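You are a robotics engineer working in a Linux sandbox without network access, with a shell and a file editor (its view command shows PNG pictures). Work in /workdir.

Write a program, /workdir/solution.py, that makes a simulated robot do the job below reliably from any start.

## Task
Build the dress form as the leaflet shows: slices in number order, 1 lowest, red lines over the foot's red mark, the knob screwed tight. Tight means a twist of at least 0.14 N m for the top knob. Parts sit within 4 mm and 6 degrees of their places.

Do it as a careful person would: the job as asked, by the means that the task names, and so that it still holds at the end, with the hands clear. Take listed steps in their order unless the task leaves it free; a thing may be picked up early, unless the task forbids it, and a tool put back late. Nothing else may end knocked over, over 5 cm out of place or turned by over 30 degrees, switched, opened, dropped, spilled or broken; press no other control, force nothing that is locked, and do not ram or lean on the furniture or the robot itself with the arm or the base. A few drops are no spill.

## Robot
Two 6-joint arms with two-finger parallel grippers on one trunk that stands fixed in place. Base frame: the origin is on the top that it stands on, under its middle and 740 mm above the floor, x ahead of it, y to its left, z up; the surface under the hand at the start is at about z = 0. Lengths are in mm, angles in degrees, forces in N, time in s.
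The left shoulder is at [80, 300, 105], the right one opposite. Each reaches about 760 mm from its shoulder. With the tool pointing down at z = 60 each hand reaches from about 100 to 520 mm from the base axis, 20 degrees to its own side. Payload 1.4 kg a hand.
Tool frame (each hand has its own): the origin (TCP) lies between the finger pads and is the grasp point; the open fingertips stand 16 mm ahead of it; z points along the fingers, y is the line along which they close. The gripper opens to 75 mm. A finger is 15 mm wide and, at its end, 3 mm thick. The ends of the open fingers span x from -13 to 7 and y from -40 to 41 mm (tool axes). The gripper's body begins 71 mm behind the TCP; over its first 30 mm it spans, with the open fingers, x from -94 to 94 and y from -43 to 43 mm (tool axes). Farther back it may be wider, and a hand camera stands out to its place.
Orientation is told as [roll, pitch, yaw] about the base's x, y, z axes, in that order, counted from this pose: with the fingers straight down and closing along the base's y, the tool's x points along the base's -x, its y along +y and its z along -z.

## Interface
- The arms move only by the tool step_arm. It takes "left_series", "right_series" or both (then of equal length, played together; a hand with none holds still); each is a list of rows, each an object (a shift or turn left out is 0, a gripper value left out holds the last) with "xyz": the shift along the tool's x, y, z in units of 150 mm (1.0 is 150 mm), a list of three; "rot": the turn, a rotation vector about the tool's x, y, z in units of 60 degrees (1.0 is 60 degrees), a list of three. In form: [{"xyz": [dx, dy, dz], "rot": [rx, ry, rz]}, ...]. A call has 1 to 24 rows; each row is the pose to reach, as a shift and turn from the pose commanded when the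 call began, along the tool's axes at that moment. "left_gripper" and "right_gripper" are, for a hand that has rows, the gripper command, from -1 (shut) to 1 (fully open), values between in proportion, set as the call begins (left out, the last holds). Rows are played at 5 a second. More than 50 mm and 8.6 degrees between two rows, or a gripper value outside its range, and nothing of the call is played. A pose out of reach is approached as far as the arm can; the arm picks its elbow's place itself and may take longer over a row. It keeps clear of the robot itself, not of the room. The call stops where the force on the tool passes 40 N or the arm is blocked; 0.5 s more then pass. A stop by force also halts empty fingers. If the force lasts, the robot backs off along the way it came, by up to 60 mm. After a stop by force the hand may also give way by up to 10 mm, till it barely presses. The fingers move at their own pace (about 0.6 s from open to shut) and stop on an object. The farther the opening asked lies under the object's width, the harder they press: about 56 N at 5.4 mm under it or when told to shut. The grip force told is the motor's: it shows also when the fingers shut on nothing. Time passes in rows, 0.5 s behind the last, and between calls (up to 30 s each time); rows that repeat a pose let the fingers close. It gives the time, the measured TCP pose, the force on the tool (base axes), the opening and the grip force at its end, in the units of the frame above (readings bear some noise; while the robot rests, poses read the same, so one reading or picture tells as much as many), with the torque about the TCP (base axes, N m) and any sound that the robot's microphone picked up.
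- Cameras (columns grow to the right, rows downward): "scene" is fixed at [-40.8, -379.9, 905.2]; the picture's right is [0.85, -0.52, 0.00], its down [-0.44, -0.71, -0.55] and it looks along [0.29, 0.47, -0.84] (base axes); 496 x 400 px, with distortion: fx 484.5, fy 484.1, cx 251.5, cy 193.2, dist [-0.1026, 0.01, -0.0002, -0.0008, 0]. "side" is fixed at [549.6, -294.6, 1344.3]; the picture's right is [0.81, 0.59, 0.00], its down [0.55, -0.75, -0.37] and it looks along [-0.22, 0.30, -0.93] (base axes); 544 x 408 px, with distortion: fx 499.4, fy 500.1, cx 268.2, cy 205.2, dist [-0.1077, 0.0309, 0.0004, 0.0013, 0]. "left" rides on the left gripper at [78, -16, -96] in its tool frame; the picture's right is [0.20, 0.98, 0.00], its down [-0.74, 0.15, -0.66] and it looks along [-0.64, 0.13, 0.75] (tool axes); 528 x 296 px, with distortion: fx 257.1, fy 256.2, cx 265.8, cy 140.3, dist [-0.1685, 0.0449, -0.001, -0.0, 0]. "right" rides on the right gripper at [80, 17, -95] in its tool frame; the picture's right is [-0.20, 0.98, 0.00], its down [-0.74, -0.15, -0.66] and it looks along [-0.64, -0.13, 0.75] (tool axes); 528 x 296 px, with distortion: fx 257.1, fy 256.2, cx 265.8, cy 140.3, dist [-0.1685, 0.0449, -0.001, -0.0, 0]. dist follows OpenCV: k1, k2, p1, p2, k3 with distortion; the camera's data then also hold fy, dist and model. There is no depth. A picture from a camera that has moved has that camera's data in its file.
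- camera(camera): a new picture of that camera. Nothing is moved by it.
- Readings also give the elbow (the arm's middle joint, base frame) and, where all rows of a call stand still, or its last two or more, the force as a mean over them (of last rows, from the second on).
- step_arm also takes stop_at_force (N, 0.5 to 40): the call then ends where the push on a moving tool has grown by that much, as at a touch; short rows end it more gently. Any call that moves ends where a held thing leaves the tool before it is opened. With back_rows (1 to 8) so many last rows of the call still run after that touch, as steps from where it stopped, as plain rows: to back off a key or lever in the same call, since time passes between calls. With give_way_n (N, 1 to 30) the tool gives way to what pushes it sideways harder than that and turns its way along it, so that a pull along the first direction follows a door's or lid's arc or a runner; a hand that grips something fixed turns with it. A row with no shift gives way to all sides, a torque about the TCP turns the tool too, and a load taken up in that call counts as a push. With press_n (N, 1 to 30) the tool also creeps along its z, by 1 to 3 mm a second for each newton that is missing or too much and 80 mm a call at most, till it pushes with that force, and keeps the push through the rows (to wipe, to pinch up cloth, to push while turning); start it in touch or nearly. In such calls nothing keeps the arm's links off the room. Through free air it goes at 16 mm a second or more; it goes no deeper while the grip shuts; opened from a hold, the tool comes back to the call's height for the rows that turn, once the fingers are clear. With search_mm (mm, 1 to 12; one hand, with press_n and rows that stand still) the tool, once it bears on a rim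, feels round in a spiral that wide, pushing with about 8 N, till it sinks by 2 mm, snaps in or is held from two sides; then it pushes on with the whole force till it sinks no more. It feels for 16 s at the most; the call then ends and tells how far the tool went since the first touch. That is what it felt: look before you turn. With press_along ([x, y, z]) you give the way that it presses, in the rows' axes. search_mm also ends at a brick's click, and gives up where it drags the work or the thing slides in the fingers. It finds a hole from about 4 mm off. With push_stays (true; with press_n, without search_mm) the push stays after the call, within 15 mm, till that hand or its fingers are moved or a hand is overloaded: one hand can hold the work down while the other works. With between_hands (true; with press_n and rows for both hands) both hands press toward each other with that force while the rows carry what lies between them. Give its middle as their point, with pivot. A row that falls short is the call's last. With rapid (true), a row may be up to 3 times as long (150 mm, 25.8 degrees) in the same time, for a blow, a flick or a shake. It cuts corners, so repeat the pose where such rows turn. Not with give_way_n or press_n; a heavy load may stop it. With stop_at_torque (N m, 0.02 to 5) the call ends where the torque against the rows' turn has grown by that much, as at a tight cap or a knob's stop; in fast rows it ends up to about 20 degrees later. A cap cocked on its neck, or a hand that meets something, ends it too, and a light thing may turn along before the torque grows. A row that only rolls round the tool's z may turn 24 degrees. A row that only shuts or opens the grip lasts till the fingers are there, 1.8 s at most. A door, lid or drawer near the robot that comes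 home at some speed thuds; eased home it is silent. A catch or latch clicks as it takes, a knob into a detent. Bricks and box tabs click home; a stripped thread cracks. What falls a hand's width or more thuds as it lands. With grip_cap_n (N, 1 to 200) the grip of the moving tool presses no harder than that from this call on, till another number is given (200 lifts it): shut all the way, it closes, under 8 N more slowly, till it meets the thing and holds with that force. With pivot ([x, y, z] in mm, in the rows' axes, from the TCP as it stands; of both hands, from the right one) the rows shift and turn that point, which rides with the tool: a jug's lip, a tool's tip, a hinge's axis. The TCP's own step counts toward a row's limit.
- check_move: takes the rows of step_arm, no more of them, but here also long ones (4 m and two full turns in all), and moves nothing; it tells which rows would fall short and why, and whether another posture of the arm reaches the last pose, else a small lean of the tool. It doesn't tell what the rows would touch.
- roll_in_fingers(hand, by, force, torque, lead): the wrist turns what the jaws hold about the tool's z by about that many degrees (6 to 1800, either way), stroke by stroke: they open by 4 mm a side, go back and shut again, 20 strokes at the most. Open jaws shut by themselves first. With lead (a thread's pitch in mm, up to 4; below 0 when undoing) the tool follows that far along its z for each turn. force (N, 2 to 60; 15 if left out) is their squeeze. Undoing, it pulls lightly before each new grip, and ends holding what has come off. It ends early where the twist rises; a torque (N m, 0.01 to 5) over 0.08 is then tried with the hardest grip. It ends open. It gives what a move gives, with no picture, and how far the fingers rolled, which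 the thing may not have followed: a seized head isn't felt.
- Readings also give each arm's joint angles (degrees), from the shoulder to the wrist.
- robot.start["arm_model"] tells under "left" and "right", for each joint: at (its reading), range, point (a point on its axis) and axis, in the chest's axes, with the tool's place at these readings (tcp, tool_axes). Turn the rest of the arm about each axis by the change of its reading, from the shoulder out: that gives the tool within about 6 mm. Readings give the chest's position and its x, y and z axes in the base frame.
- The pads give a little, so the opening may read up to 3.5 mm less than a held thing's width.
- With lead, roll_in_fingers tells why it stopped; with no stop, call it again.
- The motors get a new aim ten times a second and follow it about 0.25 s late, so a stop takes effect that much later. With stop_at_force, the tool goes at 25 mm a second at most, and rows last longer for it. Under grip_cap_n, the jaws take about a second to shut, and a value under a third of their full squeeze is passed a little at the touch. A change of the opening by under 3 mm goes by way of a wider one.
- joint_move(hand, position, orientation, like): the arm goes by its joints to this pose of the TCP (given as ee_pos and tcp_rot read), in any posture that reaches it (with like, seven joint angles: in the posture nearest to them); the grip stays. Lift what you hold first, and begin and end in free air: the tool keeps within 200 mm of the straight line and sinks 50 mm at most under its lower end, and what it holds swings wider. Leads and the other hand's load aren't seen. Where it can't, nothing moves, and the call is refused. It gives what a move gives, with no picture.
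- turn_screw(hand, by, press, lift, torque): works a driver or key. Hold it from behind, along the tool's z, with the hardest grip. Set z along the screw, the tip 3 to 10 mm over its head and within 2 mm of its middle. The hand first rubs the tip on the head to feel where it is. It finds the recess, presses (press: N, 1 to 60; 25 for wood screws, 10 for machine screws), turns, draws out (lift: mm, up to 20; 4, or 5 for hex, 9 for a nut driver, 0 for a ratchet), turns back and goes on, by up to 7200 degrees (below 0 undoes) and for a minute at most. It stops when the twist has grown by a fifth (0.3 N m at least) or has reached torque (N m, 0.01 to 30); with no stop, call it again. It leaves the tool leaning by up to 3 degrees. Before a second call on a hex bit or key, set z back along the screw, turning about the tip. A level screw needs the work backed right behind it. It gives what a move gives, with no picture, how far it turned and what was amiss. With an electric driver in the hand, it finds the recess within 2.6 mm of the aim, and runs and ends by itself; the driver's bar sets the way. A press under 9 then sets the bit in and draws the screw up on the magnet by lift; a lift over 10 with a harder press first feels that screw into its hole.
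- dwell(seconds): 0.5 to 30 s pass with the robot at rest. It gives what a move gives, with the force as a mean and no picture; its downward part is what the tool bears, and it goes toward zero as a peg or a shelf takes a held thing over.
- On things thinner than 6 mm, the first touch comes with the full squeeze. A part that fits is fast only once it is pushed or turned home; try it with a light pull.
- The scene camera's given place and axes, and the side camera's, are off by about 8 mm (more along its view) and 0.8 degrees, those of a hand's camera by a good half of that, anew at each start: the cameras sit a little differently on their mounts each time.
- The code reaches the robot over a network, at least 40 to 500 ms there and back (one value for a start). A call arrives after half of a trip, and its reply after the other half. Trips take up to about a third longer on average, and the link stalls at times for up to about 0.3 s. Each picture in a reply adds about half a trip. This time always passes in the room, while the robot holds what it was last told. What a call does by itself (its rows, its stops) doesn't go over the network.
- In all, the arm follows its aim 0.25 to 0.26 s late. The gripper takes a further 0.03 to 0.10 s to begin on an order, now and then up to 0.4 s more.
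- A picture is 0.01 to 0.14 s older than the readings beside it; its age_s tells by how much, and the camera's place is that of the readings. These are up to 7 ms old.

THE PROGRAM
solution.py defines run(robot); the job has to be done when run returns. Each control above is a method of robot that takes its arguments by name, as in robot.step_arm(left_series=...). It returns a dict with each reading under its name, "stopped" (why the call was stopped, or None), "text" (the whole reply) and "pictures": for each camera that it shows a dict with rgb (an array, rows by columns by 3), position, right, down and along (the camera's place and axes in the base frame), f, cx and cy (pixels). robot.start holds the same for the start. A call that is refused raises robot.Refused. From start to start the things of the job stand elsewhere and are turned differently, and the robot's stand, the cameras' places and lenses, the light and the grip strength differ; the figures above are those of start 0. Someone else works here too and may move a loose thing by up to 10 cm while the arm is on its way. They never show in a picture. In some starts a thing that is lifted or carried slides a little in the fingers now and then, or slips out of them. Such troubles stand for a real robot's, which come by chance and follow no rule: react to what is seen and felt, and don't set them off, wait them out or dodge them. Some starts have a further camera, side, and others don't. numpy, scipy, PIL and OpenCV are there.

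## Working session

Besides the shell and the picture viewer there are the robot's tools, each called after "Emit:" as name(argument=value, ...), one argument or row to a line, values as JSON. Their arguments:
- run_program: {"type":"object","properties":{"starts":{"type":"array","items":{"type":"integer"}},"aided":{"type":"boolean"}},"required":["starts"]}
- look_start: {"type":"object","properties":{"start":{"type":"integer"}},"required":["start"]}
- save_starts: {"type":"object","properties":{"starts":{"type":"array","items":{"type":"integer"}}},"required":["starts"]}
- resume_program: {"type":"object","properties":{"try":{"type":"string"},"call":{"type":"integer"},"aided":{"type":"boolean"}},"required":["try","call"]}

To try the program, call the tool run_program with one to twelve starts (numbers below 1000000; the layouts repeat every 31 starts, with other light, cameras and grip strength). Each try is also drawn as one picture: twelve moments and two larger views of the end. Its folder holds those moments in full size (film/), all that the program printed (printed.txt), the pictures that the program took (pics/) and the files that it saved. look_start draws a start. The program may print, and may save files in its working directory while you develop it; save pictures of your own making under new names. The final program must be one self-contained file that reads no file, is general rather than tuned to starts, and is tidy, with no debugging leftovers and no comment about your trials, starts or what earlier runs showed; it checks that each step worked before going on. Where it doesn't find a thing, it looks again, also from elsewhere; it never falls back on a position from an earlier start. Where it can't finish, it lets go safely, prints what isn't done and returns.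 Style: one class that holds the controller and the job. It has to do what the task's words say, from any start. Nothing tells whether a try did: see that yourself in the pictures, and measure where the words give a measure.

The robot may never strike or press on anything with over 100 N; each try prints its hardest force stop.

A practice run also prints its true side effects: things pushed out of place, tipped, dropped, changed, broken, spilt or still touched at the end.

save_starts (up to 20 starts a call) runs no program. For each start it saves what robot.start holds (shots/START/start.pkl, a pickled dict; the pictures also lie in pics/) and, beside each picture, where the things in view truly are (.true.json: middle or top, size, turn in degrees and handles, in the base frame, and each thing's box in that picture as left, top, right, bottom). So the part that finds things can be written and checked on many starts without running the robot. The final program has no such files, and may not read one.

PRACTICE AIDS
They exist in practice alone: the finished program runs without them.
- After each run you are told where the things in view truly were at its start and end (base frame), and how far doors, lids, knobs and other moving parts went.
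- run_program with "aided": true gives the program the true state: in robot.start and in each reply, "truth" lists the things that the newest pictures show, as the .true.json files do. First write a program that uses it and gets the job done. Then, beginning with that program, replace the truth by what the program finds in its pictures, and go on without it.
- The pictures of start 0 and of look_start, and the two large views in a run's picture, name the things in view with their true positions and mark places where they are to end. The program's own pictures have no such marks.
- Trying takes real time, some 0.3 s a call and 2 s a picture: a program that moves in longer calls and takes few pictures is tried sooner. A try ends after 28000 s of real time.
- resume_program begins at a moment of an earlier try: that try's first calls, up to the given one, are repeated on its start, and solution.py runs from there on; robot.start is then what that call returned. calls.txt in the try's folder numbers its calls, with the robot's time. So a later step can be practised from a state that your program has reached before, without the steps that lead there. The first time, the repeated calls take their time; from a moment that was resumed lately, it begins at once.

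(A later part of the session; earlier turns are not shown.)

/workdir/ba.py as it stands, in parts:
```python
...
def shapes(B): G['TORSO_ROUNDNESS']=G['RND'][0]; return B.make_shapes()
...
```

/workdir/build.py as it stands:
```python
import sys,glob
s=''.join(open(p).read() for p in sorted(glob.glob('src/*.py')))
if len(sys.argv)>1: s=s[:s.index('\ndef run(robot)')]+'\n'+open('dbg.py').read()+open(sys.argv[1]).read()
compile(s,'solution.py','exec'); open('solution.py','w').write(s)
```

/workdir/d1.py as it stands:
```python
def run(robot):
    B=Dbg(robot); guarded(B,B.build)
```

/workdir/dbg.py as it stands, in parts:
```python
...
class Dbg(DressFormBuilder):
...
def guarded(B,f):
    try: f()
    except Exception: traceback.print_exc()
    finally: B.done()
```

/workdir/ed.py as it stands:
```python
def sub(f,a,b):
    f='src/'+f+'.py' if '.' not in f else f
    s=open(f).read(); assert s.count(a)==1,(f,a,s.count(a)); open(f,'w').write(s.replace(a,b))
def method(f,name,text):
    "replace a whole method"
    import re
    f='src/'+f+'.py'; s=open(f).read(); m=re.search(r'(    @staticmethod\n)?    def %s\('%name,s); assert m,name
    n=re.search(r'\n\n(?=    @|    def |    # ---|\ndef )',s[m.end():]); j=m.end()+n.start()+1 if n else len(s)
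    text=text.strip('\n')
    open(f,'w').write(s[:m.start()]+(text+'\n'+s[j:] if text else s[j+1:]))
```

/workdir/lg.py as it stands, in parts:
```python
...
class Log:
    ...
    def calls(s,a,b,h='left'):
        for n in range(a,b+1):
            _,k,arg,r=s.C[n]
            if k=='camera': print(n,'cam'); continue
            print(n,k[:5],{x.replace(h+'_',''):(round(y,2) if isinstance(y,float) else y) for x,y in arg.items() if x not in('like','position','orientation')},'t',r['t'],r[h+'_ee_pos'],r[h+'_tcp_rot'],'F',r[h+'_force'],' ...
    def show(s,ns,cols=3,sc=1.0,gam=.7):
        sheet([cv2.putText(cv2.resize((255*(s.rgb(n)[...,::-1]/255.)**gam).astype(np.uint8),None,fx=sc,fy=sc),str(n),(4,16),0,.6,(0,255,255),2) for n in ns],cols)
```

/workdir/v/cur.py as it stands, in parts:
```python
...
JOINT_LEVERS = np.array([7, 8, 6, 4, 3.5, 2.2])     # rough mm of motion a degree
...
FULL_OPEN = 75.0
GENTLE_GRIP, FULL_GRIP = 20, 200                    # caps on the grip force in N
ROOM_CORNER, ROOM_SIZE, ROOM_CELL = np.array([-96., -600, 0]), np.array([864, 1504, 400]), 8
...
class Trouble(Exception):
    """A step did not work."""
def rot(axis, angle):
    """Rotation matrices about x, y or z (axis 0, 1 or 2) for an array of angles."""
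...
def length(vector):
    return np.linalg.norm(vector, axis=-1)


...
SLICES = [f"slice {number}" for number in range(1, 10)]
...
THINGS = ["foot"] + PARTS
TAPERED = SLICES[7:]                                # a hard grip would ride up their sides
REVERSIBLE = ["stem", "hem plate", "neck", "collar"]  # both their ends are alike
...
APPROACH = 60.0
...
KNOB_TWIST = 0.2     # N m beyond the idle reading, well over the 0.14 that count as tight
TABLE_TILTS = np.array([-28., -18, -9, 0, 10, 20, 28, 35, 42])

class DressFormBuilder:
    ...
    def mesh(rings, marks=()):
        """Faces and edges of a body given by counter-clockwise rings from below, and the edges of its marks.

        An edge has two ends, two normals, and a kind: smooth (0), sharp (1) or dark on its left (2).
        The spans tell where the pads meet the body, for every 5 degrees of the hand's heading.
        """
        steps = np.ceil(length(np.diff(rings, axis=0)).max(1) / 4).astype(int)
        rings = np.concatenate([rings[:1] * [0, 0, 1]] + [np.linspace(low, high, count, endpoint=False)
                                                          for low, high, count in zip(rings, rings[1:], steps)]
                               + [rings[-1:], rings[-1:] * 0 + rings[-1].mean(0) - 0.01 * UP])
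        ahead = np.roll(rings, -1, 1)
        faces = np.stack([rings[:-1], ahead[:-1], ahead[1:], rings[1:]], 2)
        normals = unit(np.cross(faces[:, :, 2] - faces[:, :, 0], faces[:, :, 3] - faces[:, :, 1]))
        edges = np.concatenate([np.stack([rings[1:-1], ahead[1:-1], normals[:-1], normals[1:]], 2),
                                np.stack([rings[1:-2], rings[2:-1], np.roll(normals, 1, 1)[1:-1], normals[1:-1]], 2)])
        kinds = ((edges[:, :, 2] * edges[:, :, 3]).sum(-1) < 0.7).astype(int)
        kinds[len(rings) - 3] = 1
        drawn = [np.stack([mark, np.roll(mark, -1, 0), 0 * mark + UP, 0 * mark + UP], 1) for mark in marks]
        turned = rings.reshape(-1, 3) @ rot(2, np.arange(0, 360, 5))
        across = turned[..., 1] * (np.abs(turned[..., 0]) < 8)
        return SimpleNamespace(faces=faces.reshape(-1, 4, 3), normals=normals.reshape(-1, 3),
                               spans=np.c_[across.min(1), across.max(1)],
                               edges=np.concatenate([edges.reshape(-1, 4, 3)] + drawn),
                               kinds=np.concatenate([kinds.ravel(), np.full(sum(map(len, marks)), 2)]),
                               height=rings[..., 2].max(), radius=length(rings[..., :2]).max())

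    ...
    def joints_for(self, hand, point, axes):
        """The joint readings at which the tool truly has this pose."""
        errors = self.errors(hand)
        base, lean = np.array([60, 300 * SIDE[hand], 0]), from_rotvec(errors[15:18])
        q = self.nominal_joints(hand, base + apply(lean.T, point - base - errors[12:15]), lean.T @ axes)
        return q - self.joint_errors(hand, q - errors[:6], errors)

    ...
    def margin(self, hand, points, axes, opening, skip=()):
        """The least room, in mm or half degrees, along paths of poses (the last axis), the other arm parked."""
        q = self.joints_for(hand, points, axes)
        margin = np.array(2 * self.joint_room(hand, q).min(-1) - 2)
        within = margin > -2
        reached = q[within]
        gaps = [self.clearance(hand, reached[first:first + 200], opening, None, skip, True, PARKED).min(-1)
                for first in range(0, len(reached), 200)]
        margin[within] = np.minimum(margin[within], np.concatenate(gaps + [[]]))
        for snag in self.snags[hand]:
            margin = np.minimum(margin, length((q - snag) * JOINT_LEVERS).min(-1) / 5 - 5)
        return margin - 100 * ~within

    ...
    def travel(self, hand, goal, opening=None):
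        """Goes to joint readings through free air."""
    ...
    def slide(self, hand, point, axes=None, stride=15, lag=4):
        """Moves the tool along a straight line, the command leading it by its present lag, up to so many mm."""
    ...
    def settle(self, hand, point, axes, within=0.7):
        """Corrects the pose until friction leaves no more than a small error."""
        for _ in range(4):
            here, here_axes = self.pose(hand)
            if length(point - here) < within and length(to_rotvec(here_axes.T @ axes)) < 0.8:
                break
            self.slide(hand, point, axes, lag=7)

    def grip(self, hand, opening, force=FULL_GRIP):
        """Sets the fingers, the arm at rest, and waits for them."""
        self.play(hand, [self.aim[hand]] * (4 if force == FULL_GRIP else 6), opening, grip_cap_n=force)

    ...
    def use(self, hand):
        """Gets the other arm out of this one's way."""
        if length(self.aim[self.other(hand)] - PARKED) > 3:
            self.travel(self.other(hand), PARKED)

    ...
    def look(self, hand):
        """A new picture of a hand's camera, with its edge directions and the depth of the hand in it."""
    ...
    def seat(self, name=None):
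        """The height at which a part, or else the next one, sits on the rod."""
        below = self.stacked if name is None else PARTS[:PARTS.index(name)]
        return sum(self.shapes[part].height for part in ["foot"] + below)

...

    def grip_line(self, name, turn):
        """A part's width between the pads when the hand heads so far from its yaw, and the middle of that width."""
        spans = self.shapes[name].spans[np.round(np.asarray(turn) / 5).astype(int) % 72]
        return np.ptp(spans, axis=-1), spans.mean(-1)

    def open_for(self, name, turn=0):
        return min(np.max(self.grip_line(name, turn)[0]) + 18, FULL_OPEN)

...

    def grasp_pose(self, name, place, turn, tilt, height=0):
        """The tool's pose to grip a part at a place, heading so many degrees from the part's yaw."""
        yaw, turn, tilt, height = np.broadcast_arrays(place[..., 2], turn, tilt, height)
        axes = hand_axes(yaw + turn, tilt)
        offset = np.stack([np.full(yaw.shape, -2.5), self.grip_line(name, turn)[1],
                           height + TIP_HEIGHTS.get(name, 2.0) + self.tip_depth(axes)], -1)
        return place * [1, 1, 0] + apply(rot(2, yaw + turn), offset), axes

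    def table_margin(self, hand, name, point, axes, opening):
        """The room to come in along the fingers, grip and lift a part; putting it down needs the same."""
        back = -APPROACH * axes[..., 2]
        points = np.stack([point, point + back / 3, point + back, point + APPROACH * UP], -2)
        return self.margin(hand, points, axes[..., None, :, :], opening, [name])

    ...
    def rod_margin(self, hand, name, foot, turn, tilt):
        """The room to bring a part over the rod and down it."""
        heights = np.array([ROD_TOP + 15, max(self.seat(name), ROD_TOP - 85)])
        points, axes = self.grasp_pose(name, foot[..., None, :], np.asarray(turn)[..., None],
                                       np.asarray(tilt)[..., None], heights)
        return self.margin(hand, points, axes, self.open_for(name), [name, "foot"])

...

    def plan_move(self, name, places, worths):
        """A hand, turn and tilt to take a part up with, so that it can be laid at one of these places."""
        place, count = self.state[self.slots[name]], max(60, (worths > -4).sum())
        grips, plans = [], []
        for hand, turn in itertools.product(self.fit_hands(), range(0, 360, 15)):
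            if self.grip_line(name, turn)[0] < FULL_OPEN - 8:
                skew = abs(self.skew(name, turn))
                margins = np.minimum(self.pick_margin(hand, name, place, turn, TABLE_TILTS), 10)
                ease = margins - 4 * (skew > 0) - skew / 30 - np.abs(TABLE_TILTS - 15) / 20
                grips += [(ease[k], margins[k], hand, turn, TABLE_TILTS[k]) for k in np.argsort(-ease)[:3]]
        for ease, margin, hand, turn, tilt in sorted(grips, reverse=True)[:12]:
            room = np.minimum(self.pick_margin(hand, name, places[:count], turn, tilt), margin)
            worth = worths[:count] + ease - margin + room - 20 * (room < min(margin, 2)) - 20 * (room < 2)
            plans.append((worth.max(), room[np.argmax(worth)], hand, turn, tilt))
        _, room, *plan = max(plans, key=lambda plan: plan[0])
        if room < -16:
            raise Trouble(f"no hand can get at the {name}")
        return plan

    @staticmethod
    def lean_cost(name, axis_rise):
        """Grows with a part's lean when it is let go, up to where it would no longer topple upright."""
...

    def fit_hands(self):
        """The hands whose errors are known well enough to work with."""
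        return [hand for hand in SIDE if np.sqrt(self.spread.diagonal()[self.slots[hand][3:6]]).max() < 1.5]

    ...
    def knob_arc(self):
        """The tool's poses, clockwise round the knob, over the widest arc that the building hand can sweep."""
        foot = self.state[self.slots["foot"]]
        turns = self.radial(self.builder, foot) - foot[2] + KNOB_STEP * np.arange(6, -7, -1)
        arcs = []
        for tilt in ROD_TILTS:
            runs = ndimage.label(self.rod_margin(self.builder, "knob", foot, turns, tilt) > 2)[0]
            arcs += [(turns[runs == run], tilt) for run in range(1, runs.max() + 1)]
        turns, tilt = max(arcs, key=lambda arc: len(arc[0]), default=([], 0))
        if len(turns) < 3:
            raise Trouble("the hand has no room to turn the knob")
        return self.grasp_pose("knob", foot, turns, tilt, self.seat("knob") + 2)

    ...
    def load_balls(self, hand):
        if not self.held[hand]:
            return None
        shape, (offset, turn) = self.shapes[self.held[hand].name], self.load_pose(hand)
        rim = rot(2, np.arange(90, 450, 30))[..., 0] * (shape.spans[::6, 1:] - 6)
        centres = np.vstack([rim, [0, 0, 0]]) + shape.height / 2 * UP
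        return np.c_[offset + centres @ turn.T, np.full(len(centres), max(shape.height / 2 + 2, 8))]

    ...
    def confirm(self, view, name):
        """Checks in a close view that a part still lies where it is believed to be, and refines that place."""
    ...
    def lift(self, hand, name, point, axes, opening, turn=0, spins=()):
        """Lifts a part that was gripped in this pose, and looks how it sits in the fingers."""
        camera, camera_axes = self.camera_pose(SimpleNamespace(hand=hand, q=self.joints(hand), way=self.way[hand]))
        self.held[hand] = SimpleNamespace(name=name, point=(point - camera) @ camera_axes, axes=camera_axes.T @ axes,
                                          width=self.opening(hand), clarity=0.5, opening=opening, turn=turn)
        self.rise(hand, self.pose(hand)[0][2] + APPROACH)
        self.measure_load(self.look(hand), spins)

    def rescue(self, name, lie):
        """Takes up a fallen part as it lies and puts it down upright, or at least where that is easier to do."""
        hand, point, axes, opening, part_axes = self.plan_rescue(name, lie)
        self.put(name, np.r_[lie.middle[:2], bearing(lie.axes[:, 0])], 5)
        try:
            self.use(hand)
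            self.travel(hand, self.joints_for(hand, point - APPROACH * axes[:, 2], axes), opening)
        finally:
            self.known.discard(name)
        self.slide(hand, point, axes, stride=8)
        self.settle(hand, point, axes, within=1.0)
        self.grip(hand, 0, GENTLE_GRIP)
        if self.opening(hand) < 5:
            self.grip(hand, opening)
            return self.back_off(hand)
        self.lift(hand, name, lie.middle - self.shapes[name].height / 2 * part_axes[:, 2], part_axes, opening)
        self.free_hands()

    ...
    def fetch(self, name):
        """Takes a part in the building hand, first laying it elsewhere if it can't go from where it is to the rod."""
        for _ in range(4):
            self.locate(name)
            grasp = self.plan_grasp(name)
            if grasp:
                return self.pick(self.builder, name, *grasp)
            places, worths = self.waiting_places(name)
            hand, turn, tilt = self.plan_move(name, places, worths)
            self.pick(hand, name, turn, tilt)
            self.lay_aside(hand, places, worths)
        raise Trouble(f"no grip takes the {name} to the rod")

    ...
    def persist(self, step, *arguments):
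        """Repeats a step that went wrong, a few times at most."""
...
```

```bash
cd /workdir; cat dbg.py; cat lg.py; tail -30 runs/028_start48/detail.txt | cut -c1-260; cat ed.py; cat t10.py
```

```text
import pickle,time,traceback,os,json
np.set_printoptions(precision=1,suppress=True,linewidth=200)
NM={'dress form foot':'foot','turned stem':'stem','hem plate':'hem plate','pale neck':'neck','brass collar':'collar','top knob':'knob'}
NM.update({f'number {w} slice':f'slice {i+1}' for i,w in enumerate('one two three four five six seven eight nine'.split())})
class Tap:
    def __init__(s,r,n=0): s.r=r; s.n=n; s.start=r.start; s.Refused=r.Refused; s.T={}; s.calls=[]; s.take(r.start)
    def take(s,rep):
        for t in rep.get('truth') or []: s.T[NM.get(t['name'],t['name'])]=t
    def __getattr__(s,k):
        def f(**a):
            s.n+=1; rep=getattr(s.r,k)(**a); s.take(rep)
            s.calls.append((s.n,k,{x:y for x,y in a.items() if 'series' not in x},{x:y for x,y in rep.items() if x not in('pictures','truth')}))
            if rep.get('stopped') or any('out of reach' in x for x in rep): s.stops=s.__dict__.get('stops',0)+1; s.stops<6 and print('  !call',s.n,str(rep.get('stopped'))[:70],[rep[x][:70] for x in rep if 'reach' in x])
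            if k!='camera':
                for x in rep:
                    if 'sound' in x or 'heard' in x or 'microphone' in x: s.sounds=getattr(s,'sounds',[]) if 'sounds' in s.__dict__ else []; s.sounds.append((s.n,rep[x]))
            return rep
        return f
KEEP='snags way aim aim_lost held stacked known first_scores builder table room first_places state spread mount posture random'.split()
class Dbg(DressFormBuilder):
    verbose=0
    def __init__(s,robot,snap=None):
        s.log=[]; s.out=open('detail.txt','w')
        if snap:
            d=pickle.load(open(snap,'rb')); robot.start.setdefault('pictures',{}); robot.start['pictures']=d['pics']
        DressFormBuilder.__init__(s,Tap(robot,d['n'] if snap else 0)); s.pics={h:{k:v for k,v in robot.start['pictures'][h].items() if k!='rgb'} for h in SIDE}
        if snap: s.__dict__.update(d['vars']); s.reading=dict(d['reading'],**{k:v for k,v in robot.start.items() if k!='pictures'})
    def say(s,*a): print(s.robot.n,*a,file=s.out,flush=True)
    def snap(s,tag): pickle.dump(dict(n=s.robot.n,pics=s.pics,reading={k:v for k,v in s.reading.items() if k!='pictures'},vars={k:getattr(s,k) for k in KEEP+[x for x in getattr(s,'more',[])] if hasattr(s,k)}),open('snap_%s_%d.pkl'%(tag.replace(' ',''),s.robot.n),'wb'))
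    def look(s,hand):
        v=DressFormBuilder.look(s,hand); import copy,sys
        s.log.append(dict(n=s.robot.n,hand=hand,by=sys._getframe(1).f_code.co_name,picture={k:x for k,x in v.picture.items() if k!='rgb'},way=v.way,opening=v.opening,state=s.state.copy(),spread=s.spread.copy(),posture=dict(s.posture),held=copy.deepcopy(s.held),known=set(s.known),stacked=list(s.stacked),truth=dict(s.robot.T)))
        return v
    def observe(s,view,name):
        f=DressFormBuilder.observe(s,view,name)
        if s.verbose: s.say('   see',name,None if f is None else 'sc %.2f ag %.2f su %.1f sh %.2f %s %s'%(f.score,f.agreement,f.surprise,f.share,f.change,'' if f.good else 'BAD'))
        return f
    def find(s,*a):
        v,s.verbose=s.verbose,0; r=DressFormBuilder.find(s,*a); s.verbose=v; s.say('find',a[0],r,s.state[s.slots[a[0]]],s.first_scores.get(a[0])); return r
    def measure_load(s,view,*x):
        h=view.hand; p0,a0=s.load_pose(h); f=DressFormBuilder.measure_load(s,view,*x); p,a=s.load_pose(h); t=s.robot.T.get(s.held[h].name); A=s.pose(h)[1]@a
        s.say('   load sc %.2f ag %.2f'%(f.score,f.agreement),'moved',p-p0,to_rotvec(a@a0.T),'tilt %.1f'%np.degrees(np.arccos(A[2,2])),'true',t and t['tilt'],'w %.1f'%s.opening(h)); return f
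    def play(s,h,*a,**k):
        ok=DressFormBuilder.play(s,h,*a,**k); s.robot.calls[-1][3]['aim']=s.aim[h].copy(); s.robot.calls[-1][3]['q']=s.joints(h); s.robot.calls[-1][3]['by']=(lambda f:(f.f_back if f.f_code.co_name=='follow' else f).f_code.co_name)(__import__('sys')._getframe(1)); return ok
    def pick(s,*a): s.say('pick',*a,s.state[s.slots[a[1]]]); s.picks=getattr(s,'picks',0)+1; return DressFormBuilder.pick(s,*a)
    def put_down(s,*a): s.say('put',*a); return DressFormBuilder.put_down(s,*a)
    def move_foot(s,*a): s.say('move foot',s.state[s.slots['foot']],*a[:3],a[3][0,2],a[3][-1]); return DressFormBuilder.move_foot(s,*a)
    def lower(s,height,offset):
        ok=DressFormBuilder.lower(s,height,offset); h=s.builder; held=s.held[h]; p,A=s.place('foot')
        e=(s.load_place(h)-p-height*UP)@(A@rot(2,held.yaw+held.turn)); s.say('   lower',round(height),offset,ok,e); s.blocks=getattr(s,'blocks',0)+(not ok and held.name!='knob'); return ok
    def held_gap(s):
        g=DressFormBuilder.held_gap(s); T=s.robot.T; s.say('   heldgap %.1f z %.1f'%(g,s.load_place(s.builder)[2]),'knob' in T and 'collar' in T and np.array(T['knob']['centre'])-T['collar']['centre']); return g
    def wiggle(s,*a):
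        DressFormBuilder.wiggle(s,*a); s.say('   wiggle',a,'z %.1f'%s.load_place(s.builder)[2])
    def settle(s,h,p,a,**k):
        n=s.robot.n; DressFormBuilder.settle(s,h,p,a,**k); s.say('   settle',s.robot.n-n,'%.1f'%length(s.pose(h)[0]-p))
    def knob_gap(s):
        g=DressFormBuilder.knob_gap(s); T=s.robot.T; s.say('   gap %.1f'%g,'knob' in T and (T['knob']['centre'],T['knob']['yaw'],T['knob']['tilt'],T['slice 9']['yaw'])); return g
    def turn_knob(s,tw,f):
        n=len(tw); r=DressFormBuilder.turn_knob(s,tw,f); s.say('stroke',f,r,tw[n:]); s.tw=tw; return r
    def explore(s):
        DressFormBuilder.explore(s); s.verbose=1; T=s.robot.T
        print('found',len(s.known),'missing',set(THINGS)-s.known,'hands',s.fit_hands(),'off',{n:int(length(s.place(n)[0][:2]-T[n]['centre'][:2])) for n in s.known if n in T and length(s.place(n)[0][:2]-T[n]['centre'][:2])>8})
    def persist(s,step,*a):
        tag=a[0] if a else step.__name__; s.snap(tag); s.say('=====',tag); s.picks=s.blocks=0
        r=DressFormBuilder.persist(s,step,*a); s.sum=getattr(s,'sum','')+' %s:%d/%d'%(tag[:2]+tag[-1],s.picks,s.blocks); return r
    def done(s):
        print('picks/blocks',getattr(s,'sum',''),'calls',s.robot.n,'t',s.reading.get('t'),'twists',getattr(s,'tw',[])[-5:])
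        pickle.dump(s.log,open('log.pkl','wb')); pickle.dump(s.robot.calls,open('calls.pkl','wb')); s.snap('end')
def guarded(B,f):
    try: f()
    except Exception: traceback.print_exc()
    finally: B.done()
from dev import *
from PIL import Image
import copy,types
class Log:
    def __init__(s,run):
        run='runs/'+run if not run.startswith('runs') else run
        s.run=run; s.L={e['n']:e for e in pickle.load(open(run+'/log.pkl','rb'))}; s.C={c[0]:c for c in pickle.load(open(run+'/calls.pkl','rb'))}
        d=pickle.load(open(glob.glob(run+'/snap_end*')[0],'rb')); R=types.SimpleNamespace(start=dict(d['reading'],pictures=d['pics'])); R.camera=lambda camera:{'pictures':{camera:s.pic}}
        s.B=DressFormBuilder(R); s.B.__dict__.update(d['vars']); s.off=None
    def snap(s,tag):
        d=pickle.load(open(sorted(glob.glob(s.run+'/snap_%s*'%tag))[-1],'rb')); s.B.__dict__.update(d['vars']); s.B.reading.update(d['reading']); return s.B
    def rgb(s,n):
        if s.off is None:
            F=sorted([f for f in glob.glob(s.run+'/pics/*.png') if 'scene' not in f],key=lambda f:int(os.path.basename(f).split('_')[0])); s.off=dict(zip(sorted(s.L)[::-1],F[::-1]))
        return np.array(Image.open(s.off[n]).convert('RGB'))
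    def view(s,n,restore=True):
        e=s.L[n]; B=s.B; h=e['hand']
        if restore:
            for k in('state','spread','posture'): setattr(B,k,copy.deepcopy(e[k]))
        for k in('held','known','stacked'): setattr(B,k,copy.deepcopy(e[k]))
        s.pic=dict(e['picture'],rgb=s.rgb(n)); B.way[h]=e['way']; B.reading.update(s.C[max(k for k in s.C if k<=n and s.C[k][1]!='camera')][3]); B.reading[h+'_grip_width']=e['opening']
        return B.look(h)
    def calls(s,a,b,h='left'):
        for n in range(a,b+1):
            _,k,arg,r=s.C[n]
            if k=='camera': print(n,'cam'); continue
            print(n,k[:5],{x.replace(h+'_',''):(round(y,2) if isinstance(y,float) else y) for x,y in arg.items() if x not in('like','position','orientation')},'t',r['t'],r[h+'_ee_pos'],r[h+'_tcp_rot'],'F',r[h+'_force'],'w',r[h+'_grip_width'],r['stopped'] or '')
    def show(s,ns,cols=3,sc=1.0,gam=.7):
        sheet([cv2.putText(cv2.resize((255*(s.rgb(n)[...,::-1]/255.)**gam).astype(np.uint8),None,fx=sc,fy=sc),str(n),(4,16),0,.6,(0,255,255),2) for n in ns],cols)
456    see foot None
456    see slice 6 None
456    see slice 7 None
456    see rod sc 0.70 ag 0.68 su 1.6 sh 0.11 [-0.8 -0.3 -0.6  0.3 -0.7 -0.2] 
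458    load sc 0.72 ag 0.78 moved [-0.  0.  0.] [-0.1  0.   0.1] tilt 0.1 true 0 w 47.2
458    see foot None
458    see slice 6 None
458    see slice 7 None
458    see rod sc 0.71 ag 0.75 su 1.5 sh 0.15 [ 0.1  0.9  0.6 -0.  -0.  -0.3] 
463    settle 4 1.2
464    lower 238 (0, 0, 0) True [ 1.2  0.6 -0.4]
465    lower 223 (0, 0, 0) True [0.3 0.8 1.3]
466    lower 182 (0, 0, 0) True [0.9 0.6 1. ]
469    see foot None
469    see slice 7 None
469    see slice 8 sc 0.69 ag 0.77 su 2.3 sh 0.73 [ 0.5 -1.3 -0.4 -0.   0.2 -0.4] 
469    see rod sc 0.72 ag 0.56 su 7.3 sh 0.35 [-0.8  2.3 -0.1  0.1 -0.2  0.2] BAD
469 ===== slice 9
469 pick left slice 9 0 -18.0 [139.7 263.4 273.4]
474    see slice 9 sc 0.64 ag 0.81 su 1.7 sh 1.00 [ 0.6 -0.7 -1.4  0.7 -0.4 -0.6] 
475 pick left slice 9 0 -18.0 [140.2 263.9 273.8]
478    see slice 9 sc 0.64 ag 0.82 su 1.4 sh 1.00 [-0.2 -0.2 -0.9  0.6 -0.6 -0.2] 
479 pick left slice 9 0 -18.0 [140.  264.  273.8]
482    see slice 9 sc 0.63 ag 0.81 su 1.2 sh 1.00 [ 0.   0.  -0.3  0.5 -0.6 -0.4] 
483 pick left slice 9 0 -18.0 [140.1 263.9 274. ]
486    see slice 9 sc 0.64 ag 0.82 su 1.0 sh 1.00 [-0.1  0.1 -0.4  0.5 -0.5  0.1] 
487 pick left slice 9 0 -18.0 [140.  263.7 273.8]
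490    see slice 9 sc 0.63 ag 0.82 su 0.8 sh 1.00 [-0.   0.  -0.3  0.5 -0.3 -0.2] 
491 pick left slice 9 0 -18.0 [140.1 263.6 273.9]
494    see slice 9 sc 0.64 ag 0.82 su 1.1 sh 1.00 [-0.2 -0.1 -0.   0.5 -0.5 -0.2] 
def sub(f,a,b):
    f='src/'+f+'.py' if '.' not in f else f
    s=open(f).read(); assert s.count(a)==1,(f,a,s.count(a)); open(f,'w').write(s.replace(a,b))
def method(f,name,text):
    "replace a whole method"
    import re
    f='src/'+f+'.py'; s=open(f).read(); m=re.search(r'(    @staticmethod\n)?    def %s\('%name,s); assert m,name
    n=re.search(r'\n\n(?=    @|    def |    # ---|\ndef )',s[m.end():]); j=m.end()+n.start()+1 if n else len(s)
    text=text.strip('\n')
    open(f,'w').write(s[:m.start()]+(text+'\n'+s[j:] if text else s[j+1:]))
from dev import *
def synth(i):
    B=builder(i); T=tplaces(i)
    for n in T: B.put(n,T[n],[.5,.5,.5])
    B.spread[:84,:84]*=0.01
    X,Y=np.meshgrid(*[ROOM_CORNER[k]+np.arange(0,ROOM_SIZE[k],8)+4 for k in(0,1)],indexing='ij'); P=np.array([T[n][:2] for n in T])
    x0=max(500,T['foot'][0]+60,max(T[n][0]+25 for n in T )+25); yc=np.mean([P[:,1].min(),P[:,1].max()])
    H=np.full(X.shape,-100.); leaf=(X>x0)&(abs(Y-yc-40)<200)&(length(np.dstack([X,Y])[:,:,None]-P).min(-1)>35); H[leaf]=np.clip((X[leaf]-x0+12)*1.9,45,266)
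    H[(Y<P[:,1].min()-60)&(X>200)|(Y>P[:,1].max()+70)|(X<95)&(abs(abs(Y)-300)<100)]=45
    B.table=ndimage.distance_transform_edt(H<0)*8; B.set_room(H); B.first_places=P
    return B,T
if __name__=='__main__':
  for i in map(int,sys.argv[1:]):
    B,T=synth(i); t=time.time(); out=''
    for k in range(6):
        h,f=B.plan_foot(); B.builder=h; m=f-B.state[B.slots['foot']]
        if length(m[:2])<10 and abs(wrap(m[2]))<8: break
        try: hh,tu,ti,w=B.plan_foot_stroke(f)
        except Trouble: out+=' NOGRIP'; break
        B.put('foot',B.state[B.slots['foot']]+w[-1,:3],[.5]*3); out+=' [%s %d %d%s]'%(hh[0],length(w[-1,:2]),w[-1,2],'s' if w[0,2] else '')
    out+=' arc %d'%len(B.knob_arc()[0])
    if os.environ.get('FOOT'): print(i,h[0],'r %d'%length(f[:2]-[60,300*SIDE[h]]),out,flush=True); continue
    for n in PARTS:
        if n not in T: out+=' ?'; B.stacked.append(n); continue
        for k in range(4):
            g=B.plan_grasp(n)
            if g: out+=' %d'%g[1]; break
            PL,W=B.waiting_places(n)
            try: hh,tu,ti=B.plan_move(n,PL,W)
            except Trouble: out+=' [%s FAIL]'%n; break
            room=B.pick_margin(hh,n,PL,tu,ti); k=np.argmax(W+np.minimum(room,10)-40*(room<2)); pl=PL[k]; B.dev_room=min(room[k],B.pick_margin(hh,n,B.state[B.slots[n]],tu,ti))
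            B.put(n,pl,[.5]*3); out+=' '+hh[0].upper()+('/%d'%tu if n in SLICES and tu%180 else '')+('(%.0f)'%B.dev_room if B.dev_room<4 else '')+'>'
        B.stacked.append(n)
    print(i,h[0],'r %d moved %d turned %d'%(length(f[:2]-[60,300*SIDE[h]]),length(f[:2]-T['foot'][:2]),wrap(f[2]-T['foot'][2])),out,'%.0fs'%(time.time()-t),flush=True)
```

```bash
cd /workdir; cat > /tmp/e1.py <<'EOF'
from ed import *
sub('a_head','GENTLE_GRIP, FULL_GRIP = 20, 200                    # caps on the grip force in N','GENTLE_GRIP, FIRM_GRIP, FULL_GRIP = 20, 45, 200     # caps on the grip force in N')
sub('ab_parts','TAPERED = SLICES[7:]                                # a hard grip would ride up their sides','TAPERED = SLICES[7:]                                # their sides slope, so the pads can ride up on them')
sub('ab_parts','TABLE_TILTS = np.array([-28., -18, -9, 0, 10, 20, 28, 35, 42])','TABLE_TILTS = np.array([-35., -28, -18, -9, 0, 10, 20, 28, 35, 42])\nEND_GRIP = 20        # a slice in a tight corner may be gripped so far from its middle')
sub('b_shapes','''        The spans tell where the pads meet the body, for every 5 degrees of the hand's heading.
''','''        The spans tell where the pads meet the body, at its middle or an end, for every 5 degrees of heading.
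''')
sub('b_shapes','''        turned = rings.reshape(-1, 3) @ rot(2, np.arange(0, 360, 5))
        across = turned[..., 1] * (np.abs(turned[..., 0]) < 8)
        return SimpleNamespace(faces=faces.reshape(-1, 4, 3), normals=normals.reshape(-1, 3),
                               spans=np.c_[across.min(1), across.max(1)],
''','''        along, across, _ = np.moveaxis(rings.reshape(-1, 3) @ rot(2, np.arange(0, 360, 5)), -1, 0)
        padded = {0: np.abs(along) < 8, END_GRIP: along > END_GRIP - 8, -END_GRIP: along < 8 - END_GRIP}
        spans = {shift: np.c_[across.min(1, where=met, initial=99), across.max(1, where=met, initial=-99)]
                 for shift, met in padded.items()}
        return SimpleNamespace(faces=faces.reshape(-1, 4, 3), normals=normals.reshape(-1, 3), spans=spans,
''')
method('f_plan','grip_line','''
    def grip_line(self, name, turn, shift=0):
        """A part's width between the pads when the hand heads so far from its yaw, and the middle of that width."""
        spans = self.shapes[name].spans[shift][np.round(np.asarray(turn) / 5).astype(int) % 72]
        return np.ptp(spans, axis=-1), spans.mean(-1)
''')
method('f_plan','open_for','''
    def open_for(self, name, turn=0, shift=0):
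        return min(np.max(self.grip_line(name, turn, shift)[0]) + (12 if shift else 18), FULL_OPEN)
''')
sub('f_plan','''    def grasp_pose(self, name, place, turn, tilt, height=0):
        """The tool's pose to grip a part at a place, heading so many degrees from the part's yaw."""
''','''    def grasp_pose(self, name, place, turn, tilt, shift=0, height=0):
        """The tool's pose to grip a part at a place, heading so far from its yaw and shifted along that heading."""
''')
sub('f_plan','np.full(yaw.shape, -2.5), self.grip_line(name, turn)[1],','np.full(yaw.shape, shift - 2.5), self.grip_line(name, turn, shift)[1],')
method('f_plan','pick_margin','''
    def pick_margin(self, hand, name, place, turn, tilt, shift=0):
        point, axes = self.grasp_pose(name, place, turn, tilt, shift)
        return self.table_margin(hand, name, point, axes, self.open_for(name, turn, shift))
''')
sub('f_plan','np.asarray(tilt)[..., None], heights)','np.asarray(tilt)[..., None], height=heights)')
sub('f_plan','turns, tilt, self.seat("knob") + 2)','turns, tilt, height=self.seat("knob") + 2)')
method('f_plan','plan_move','''
    def plan_move(self, name, places, worths):
        """A hand, turn, tilt and shift to take a part up with, so that it can be laid at one of these places."""
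        place, count = self.state[self.slots[name]], max(60, (worths > -4).sum())
        grips, plans = [], []
        for hand, turn, shift in itertools.product(self.fit_hands(), range(0, 360, 15), (0, END_GRIP, -END_GRIP)):
            skew = abs(self.skew(name, turn))
            if self.grip_line(name, turn, shift)[0] < FULL_OPEN - 8 and (not shift or name in SLICES and skew <= 45):
                tilts = TABLE_TILTS[TABLE_TILTS * shift <= 0]
                margins = np.minimum(self.pick_margin(hand, name, place, turn, tilts, shift), 10)
                ease = margins - 4 * (skew > 0) - skew / 30 - 7 * (shift != 0) - np.abs(tilts - 15) / 20
                grips += [(ease[k], margins[k], hand, turn, tilts[k], shift) for k in np.argsort(-ease)[:3]]
        for ease, margin, hand, *grip in sorted(grips, key=lambda grip: -grip[0] - 5 * (grip[1] > 2))[:16]:
            room = np.minimum(self.pick_margin(hand, name, places[:count], *grip), margin)
            worth = worths[:count] + ease - margin + room - 20 * (room < min(margin, 2)) - 20 * (room < 2)
            plans.append((worth.max(), room[np.argmax(worth)], hand, *grip))
        _, room, *plan = max(plans, key=lambda plan: plan[0])
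        if room < -16:
            raise Trouble(f"no hand can get at the {name}")
        return plan
''')
sub('f_plan','''    def fit_hands(self):''','''    @staticmethod
    def squeeze(name, askew):
        """The grip force: gentle where a hard one would spin the part out, firm on sloping sides."""
        return FIRM_GRIP if name in TAPERED else GENTLE_GRIP if askew else FULL_GRIP

    def fit_hands(self):''')
method('g_job','pick','''
    def pick(self, hand, name, turn, tilt, shift=0):
        """Takes a part up from the table."""
        def goal(back):
            point, axes = self.grasp_pose(name, self.state[self.slots[name]], turn, tilt, shift)
            return point - back * axes[:, 2], axes

        opening, skew = self.open_for(name, turn, shift), self.skew(name, turn)
        self.use(hand)
        self.travel(hand, self.joints_for(hand, *goal(APPROACH)), opening)
        self.confirm(self.look(hand), name)
        self.slide(hand, *goal(28))
        self.confirm(self.look(hand), name)
        self.slide(hand, *goal(0), stride=8)
        self.settle(hand, *goal(0), within=1.0)
        self.grip(hand, 0, self.squeeze(name, skew))
        # A slice that is gripped askew may spin toward its narrowest width.
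        spins = np.linspace(0, skew, int(abs(skew) / 10) + 1)
        misfits = np.abs(self.opening(hand) + 2 - self.grip_line(name, turn - spins, shift)[0])
        spins = spins[misfits < (8 if skew or shift else 5)]
        if not len(spins):
            self.grip(hand, opening)
            self.slide(hand, *goal(APPROACH))
            self.known.discard(name)
            raise Trouble(f"the fingers missed the {name}")
        self.lift(hand, name, *self.place(name), opening, turn, spins)
''')
sub('g_job','self.grip(hand, 0, GENTLE_GRIP)','self.grip(hand, 0, self.squeeze(name, askew=True))')
sub('g_job','shape.spans[::6, 1:]','shape.spans[0][::6, 1:]')
sub('g_job','''            hand, turn, tilt = self.plan_move(name, places, worths)
            self.pick(hand, name, turn, tilt)
''','''            hand, *grip = self.plan_move(name, places, worths)
            self.pick(hand, name, *grip)
''')
sub('c_arm','''            margin = np.minimum(margin, length((q - snag) * JOINT_LEVERS).min(-1) / 5 - 5)
''','''            near = length((q - snag) * JOINT_LEVERS).min(-1)
            margin = np.minimum(margin, near / 5) - 8 * np.exp(-(near / 50) ** 2)
''')
EOF
python3 /tmp/e1.py; grep -n "spans\|grasp_pose(" src/*.py | cut -c1-170
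sed -i 's/try: hh,tu,ti=B.plan_move(n,PL,W)/try: hh,tu,ti,sf=B.plan_move(n,PL,W)/; s/B.pick_margin(hh,n,PL,tu,ti)/B.pick_margin(hh,n,PL,tu,ti,sf)/; s/B.state\[B.slots\[n\]\],tu,ti))/B.state[B.slots[n]],tu,ti,sf))/; s/out+=. .+hh\[0\].upper()+/out+=" "+hh[0].upper()+("s%d t%d"%(sf,ti) if sf else "")+/' t10.py; head -12 dev.py; python3 build.py d1.py; (python3 t10.py 17 28 & python3 t10.py 10 0; wait)
```

```text
src/b_shapes.py:30:        The spans tell where the pads meet the body, at its middle or an end, for every 5 degrees of heading.
src/b_shapes.py:46:        spans = {shift: np.c_[across.min(1, where=met, initial=99), across.max(1, where=met, initial=-99)]
src/b_shapes.py:48:        return SimpleNamespace(faces=faces.reshape(-1, 4, 3), normals=normals.reshape(-1, 3), spans=spans,
src/f_plan.py:6:        spans = self.shapes[name].spans[shift][np.round(np.asarray(turn) / 5).astype(int) % 72]
src/f_plan.py:7:        return np.ptp(spans, axis=-1), spans.mean(-1)
src/f_plan.py:17:    def grasp_pose(self, name, place, turn, tilt, shift=0, height=0):
src/f_plan.py:32:        point, axes = self.grasp_pose(name, place, turn, tilt, shift)
src/f_plan.py:38:        points, axes = self.grasp_pose(name, foot[..., None, :], np.asarray(turn)[..., None],
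src/f_plan.py:173:    def foot_grasp_pose(self, way, turn, tilt):
src/f_plan.py:191:        points, axes = self.foot_grasp_pose(ways[:, [0, *range(8), 7]], turn[:, None], tilt[:, None])
src/f_plan.py:257:        return self.grasp_pose("knob", foot, turns, tilt, height=self.seat("knob") + 2)
src/g_job.py:115:        rim = rot(2, np.arange(90, 450, 30))[..., 0] * (shape.spans[0][::6, 1:] - 6)
src/g_job.py:160:            point, axes = self.grasp_pose(name, self.state[self.slots[name]], turn, tilt, shift)
src/g_job.py:276:        point, axes = self.foot_grasp_pose(way[0], turn, tilt)
src/g_job.py:280:        while way[1, 3] > 5 and self.slack(hand, self.joints_for(hand, *self.foot_grasp_pose(way, turn, tilt)),
src/g_job.py:283:        points, axes = self.foot_grasp_pose(way, turn, tilt)
"offline harness: replays logged pictures through the real class"
import os; os.environ["OMP_NUM_THREADS"]=os.environ["OPENBLAS_NUM_THREADS"]="1"
import glob,pickle,numpy as np,cv2,time,sys
from lay import truth
np.set_printoptions(precision=2,suppress=True,linewidth=200)
open("v/cur.py","w").write("".join(open(p).read() for p in sorted(glob.glob("src/*.py")))); exec(compile(open("v/cur.py").read(),"v/cur.py","exec")); cv2.setNumThreads(1)
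NM={'dress form foot':'foot','turned stem':'stem','hem plate':'hem plate','pale neck':'neck','brass collar':'collar','top knob':'knob'}
NM.update({f'number {w} slice':f'slice {i+1}' for i,w in enumerate('one two three four five six seven eight nine'.split())})
def tplaces(i,T=None):
    out={}
    for n,t in (T or truth(i%31)).items():
        if n not in NM: continue
10 l r 259 moved 0 turned -64  [l 0 -40] [l 0 -24] arc 13 35 32 32 35 35 35 Ls20 t-18/45> 32 L> 35 L> 35 L/210> 35 L> 35 32 32 32 34s
17 l r 383 moved 0 turned 30  [l 0 30] arc 13 35 32 L> 35 35 R> 35 L> 35 35 R> 35 R> 35 R> 35 Rs-20 t42/225> 35 32 R> 41 32 40s
0 l r 331 moved 0 turned -110  [l 0 -80] [l 0 -30] arc 13 32 32 L> 32 32 L> 32 L> 32 32 32 R> 32 32 R> 32 32 32 32 27s
28 l r 350 moved 0 turned 38  [l 0 38] arc 13 32 41 R> 38 32 Ls20 t-9/315> 32 L> 32 32 44 R> 32 32 R> 32 32 32 32 23s
```

```bash
cd /workdir; cat > d7.py <<'EOF'
def run(robot):
    B=Dbg(robot,'/workdir/runs/028_start48/snap_slice9_469.pkl'); B.verbose=1
    def f():
        for n in ['slice 9']: B.persist(B.stack,n)
    guarded(B,f)
EOF
python3 build.py d7.py
```

```text
(no output)
```

Emit:
resume_program(
  try="028_start48",
  call=469,
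  aided=true,
)

```text
start 48: the program ran to its end; ended at 1332 s after 280 calls; force stops 0; side effects: none; picture: runs/032_start48/film.png
truly, at the start (base frame, mm): dress form foot middle [354.0, 53.0, 125.0], turned -84.0 degrees; turned stem middle [470.0, 193.0, 16.0], turned 32.0 degrees; hem plate middle [438.0, 279.0, 5.0], turned 157.0 degrees; number one slice middle [243.0, -72.0, 9.0], turned 88.0 degrees; number two slice middle [347.0, 288.0, 9.0], turned 71.0 degrees; number three slice middle [133.0, 108.0, 9.0], turned 161.0 degrees; number four slice middle [238.0, 178.0, 9.0], turned 177.0 degrees; number five slice middle [120.0, -52.0, 9.0], turned -80.0 degrees; number six slice middle [420.0, -156.0, 9.0], turned 69.0 degrees; number seven slice middle [198.0, -215.0, 9.0], turned -167.0 degrees; number eight slice middle [364.0, 159.0, 9.0], turned 172.0 degrees; number nine slice middle [146.0, 265.0, 9.0], turned -87.0 degrees; pale neck middle [338.0, -143.0, 9.0], turned -22.0 degrees; brass collar middle [511.0, -227.0, 5.0], turned 177.0 degrees; top knob middle [221.0, 42.0, 14.0], turned 117.0 degrees; peg rail middle [330.0, -326.0, 22.0], turned 0.0 degrees
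truly, at the end (base frame, mm): dress form foot middle [358.0, 53.0, 125.0], turned -57.0 degrees; turned stem middle [358.0, 53.0, 36.0], turned 0.0 degrees; hem plate middle [358.0, 52.0, 56.0], turned 122.0 degrees; number one slice middle [359.0, 53.0, 69.0], turned -56.0 degrees; number two slice middle [359.0, 53.0, 86.0], turned -57.0 degrees; number three slice middle [359.0, 53.0, 103.0], turned -56.0 degrees; number four slice middle [358.0, 53.0, 120.0], turned -56.0 degrees; number five slice middle [357.0, 52.0, 137.0], turned -56.0 degrees; number six slice middle [355.0, 50.0, 154.0], turned -56.0 degrees; number seven slice middle [356.0, 51.0, 171.0], turned -55.0 degrees; number eight slice middle [357.0, 51.0, 188.0], turned -54.0 degrees; number nine slice middle [118.0, 281.0, 9.0], turned -39.0 degrees; pale neck middle [338.0, -143.0, 9.0], turned -22.0 degrees; brass collar middle [511.0, -227.0, 5.0], turned 177.0 degrees; top knob middle [221.0, 42.0, 14.0], turned 117.0 degrees; leaflet middle [629.0, 68.0, 133.0], turned -89.0 degrees
the fingers missed the slice 9; trying again
the slice 9 is not to be found; trying again
the slice 9 is not to be found; trying again
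the slice 9 is not to be found; trying again
the slice 9 is not to be found; trying again
Traceback (most recent call last):
  File "solution.py", line 2069, in guarded
    try: f()
         ~^^
  File "solution.py", line 2075, in f
    for n in ['slice 9']: B.persist(B.stack,n)
                          ~~~~~~~~~^^^^^^^^^^^
  File "solution.py", line 2064, in persist
    r=DressFormBuilder.persist(s,step,*a); s.sum=getattr(s,'sum','')+' %s:%d/%d'%(tag[:2]+tag[-1],s.picks,s.blocks); return r
  File "solution.py", line 1977, in persist
    return step(*arguments)
  File "solution.py", line 1868, in stack
    self.fetch(name)
    ~~~~~~~~~~^^^^^^
  File "solution.py", line 1782, in fetch
    self.locate(name)
    ~~~~~~~~~~~^^^^^^
  File "solution.py", line 1558, in locate
    raise Trouble(f"the {name} is not to be found")
<run_path>.Trouble: the slice 9 is not to be found
picks/blocks  calls 749 t 1332.3 twists []
```

```bash
cd /workdir; head -40 runs/032_start48/detail.txt | cut -c1-200; python3 - <<'EOF'
from lg import *
L=Log('032_start48'); L.calls(470,492,'right'); ns=sorted(L.L); print(ns[:14]); L.show(ns[:9])
EOF
```

```text
469 ===== slice 9
469 pick right slice 9 225 42.0 -20 [139.7 263.4 273.4]
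473    see slice 9 sc 0.70 ag 0.70 su 1.7 sh 0.99 [ 1.1  0.5  1.4 -1.2 -0.7  0.2] 
475    see slice 9 sc 0.67 ag 0.64 su 1.2 sh 0.99 [ 0.1 -0.5 -0.6 -0.6  0.3 -0. ] 
477    settle 1 0.7
533 find slice 9 True [110.3 280.1 320.9] None
587 find slice 9 True [110.3 280.7 321.1] None
641 find slice 9 True [110.1 280.7 321.1] None
695 find slice 9 True [110.3 280.3 321.7] None
749 find slice 9 True [109.9 280.5 321.3] None
470 step_ {} t 815.3 [241.6, -616.7, 351.5] [-0.5, -55.1, -59.5] F [0.2, 0.1, 0.6] w 72.0 
471 step_ {'gripper': 0.77} t 824.3 [262.4, 116.7, 281.7] [2.4, -51.6, 95.3] F [1.1, 1.4, 1.7] w 66.4 
472 step_ {'gripper': 0.77} t 826.5 [184.8, 204.4, 62.4] [6.3, -40.7, 130.6] F [0.2, 2.1, -0.2] w 66.4 
473 cam
474 step_ {} t 828.3 [171.4, 219.9, 39.9] [5.7, -41.4, 130.5] F [-0.5, -1.3, -0.8] w 66.4 
475 cam
476 step_ {} t 830.1 [158.7, 233.4, 22.0] [5.3, -41.7, 131.4] F [0.3, -0.9, 0.1] w 66.4 
477 step_ {} t 831.1 [158.1, 233.4, 20.3] [5.9, -41.2, 130.6] F [-1.2, -2.3, 0.4] w 66.4 
478 step_ {'gripper': -1.0, 'grip_cap_n': 45} t 834.5 [159.8, 236.2, 20.2] [5.5, -41.4, 130.6] F [-0.5, -0.7, 1.0] w 0.0 
479 step_ {'gripper': 0.77, 'grip_cap_n': 200} t 836.3 [154.0, 229.8, 22.1] [8.4, -41.1, 128.8] F [0.7, -1.1, 1.4] w 66.8 
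480 step_ {} t 837.9 [188.8, 204.9, 53.3] [5.8, -40.8, 130.7] F [-0.4, 0.2, -0.3] w 66.8 
481 step_ {'gripper': -1.0} t 843.3 [136.2, 21.8, 314.6] [28.2, 30.9, -27.1] F [-0.8, 0.4, 0.1] w 0.0 
482 step_ {'gripper': -1.0} t 844.1 [137.8, 14.5, 318.8] [24.8, 33.7, -35.1] F [1.0, 1.1, 0.6] w 0.0 
483 cam
484 step_ {'gripper': -1.0} t 845.8 [270.1, 10.9, 371.3] [31.6, 50.4, -41.4] F [2.5, 0.9, 2.2] w 0.0 
485 cam
486 step_ {'gripper': -1.0} t 847.6 [307.1, -124.0, 294.1] [20.2, 36.6, -77.2] F [0.4, -0.2, 1.1] w 0.0 
487 cam
488 step_ {'gripper': -1.0} t 850.1 [429.4, -344.9, 363.9] [25.0, 56.7, -109.6] F [-0.3, 0.6, -1.8] w 0.0 
489 cam
490 step_ {'gripper': -1.0} t 851.7 [355.5, -394.3, 317.9] [30.8, 35.1, -116.5] F [1.0, -1.7, 2.6] w 0.0 
491 cam
492 step_ {'gripper': -1.0} t 853.8 [266.9, -632.1, 350.4] [35.7, 48.2, -146.4] F [1.1, 2.8, -1.9] w 0.0 
[473, 475, 483, 485, 487, 489, 491, 493, 496, 498, 500, 502, 504, 506]
```

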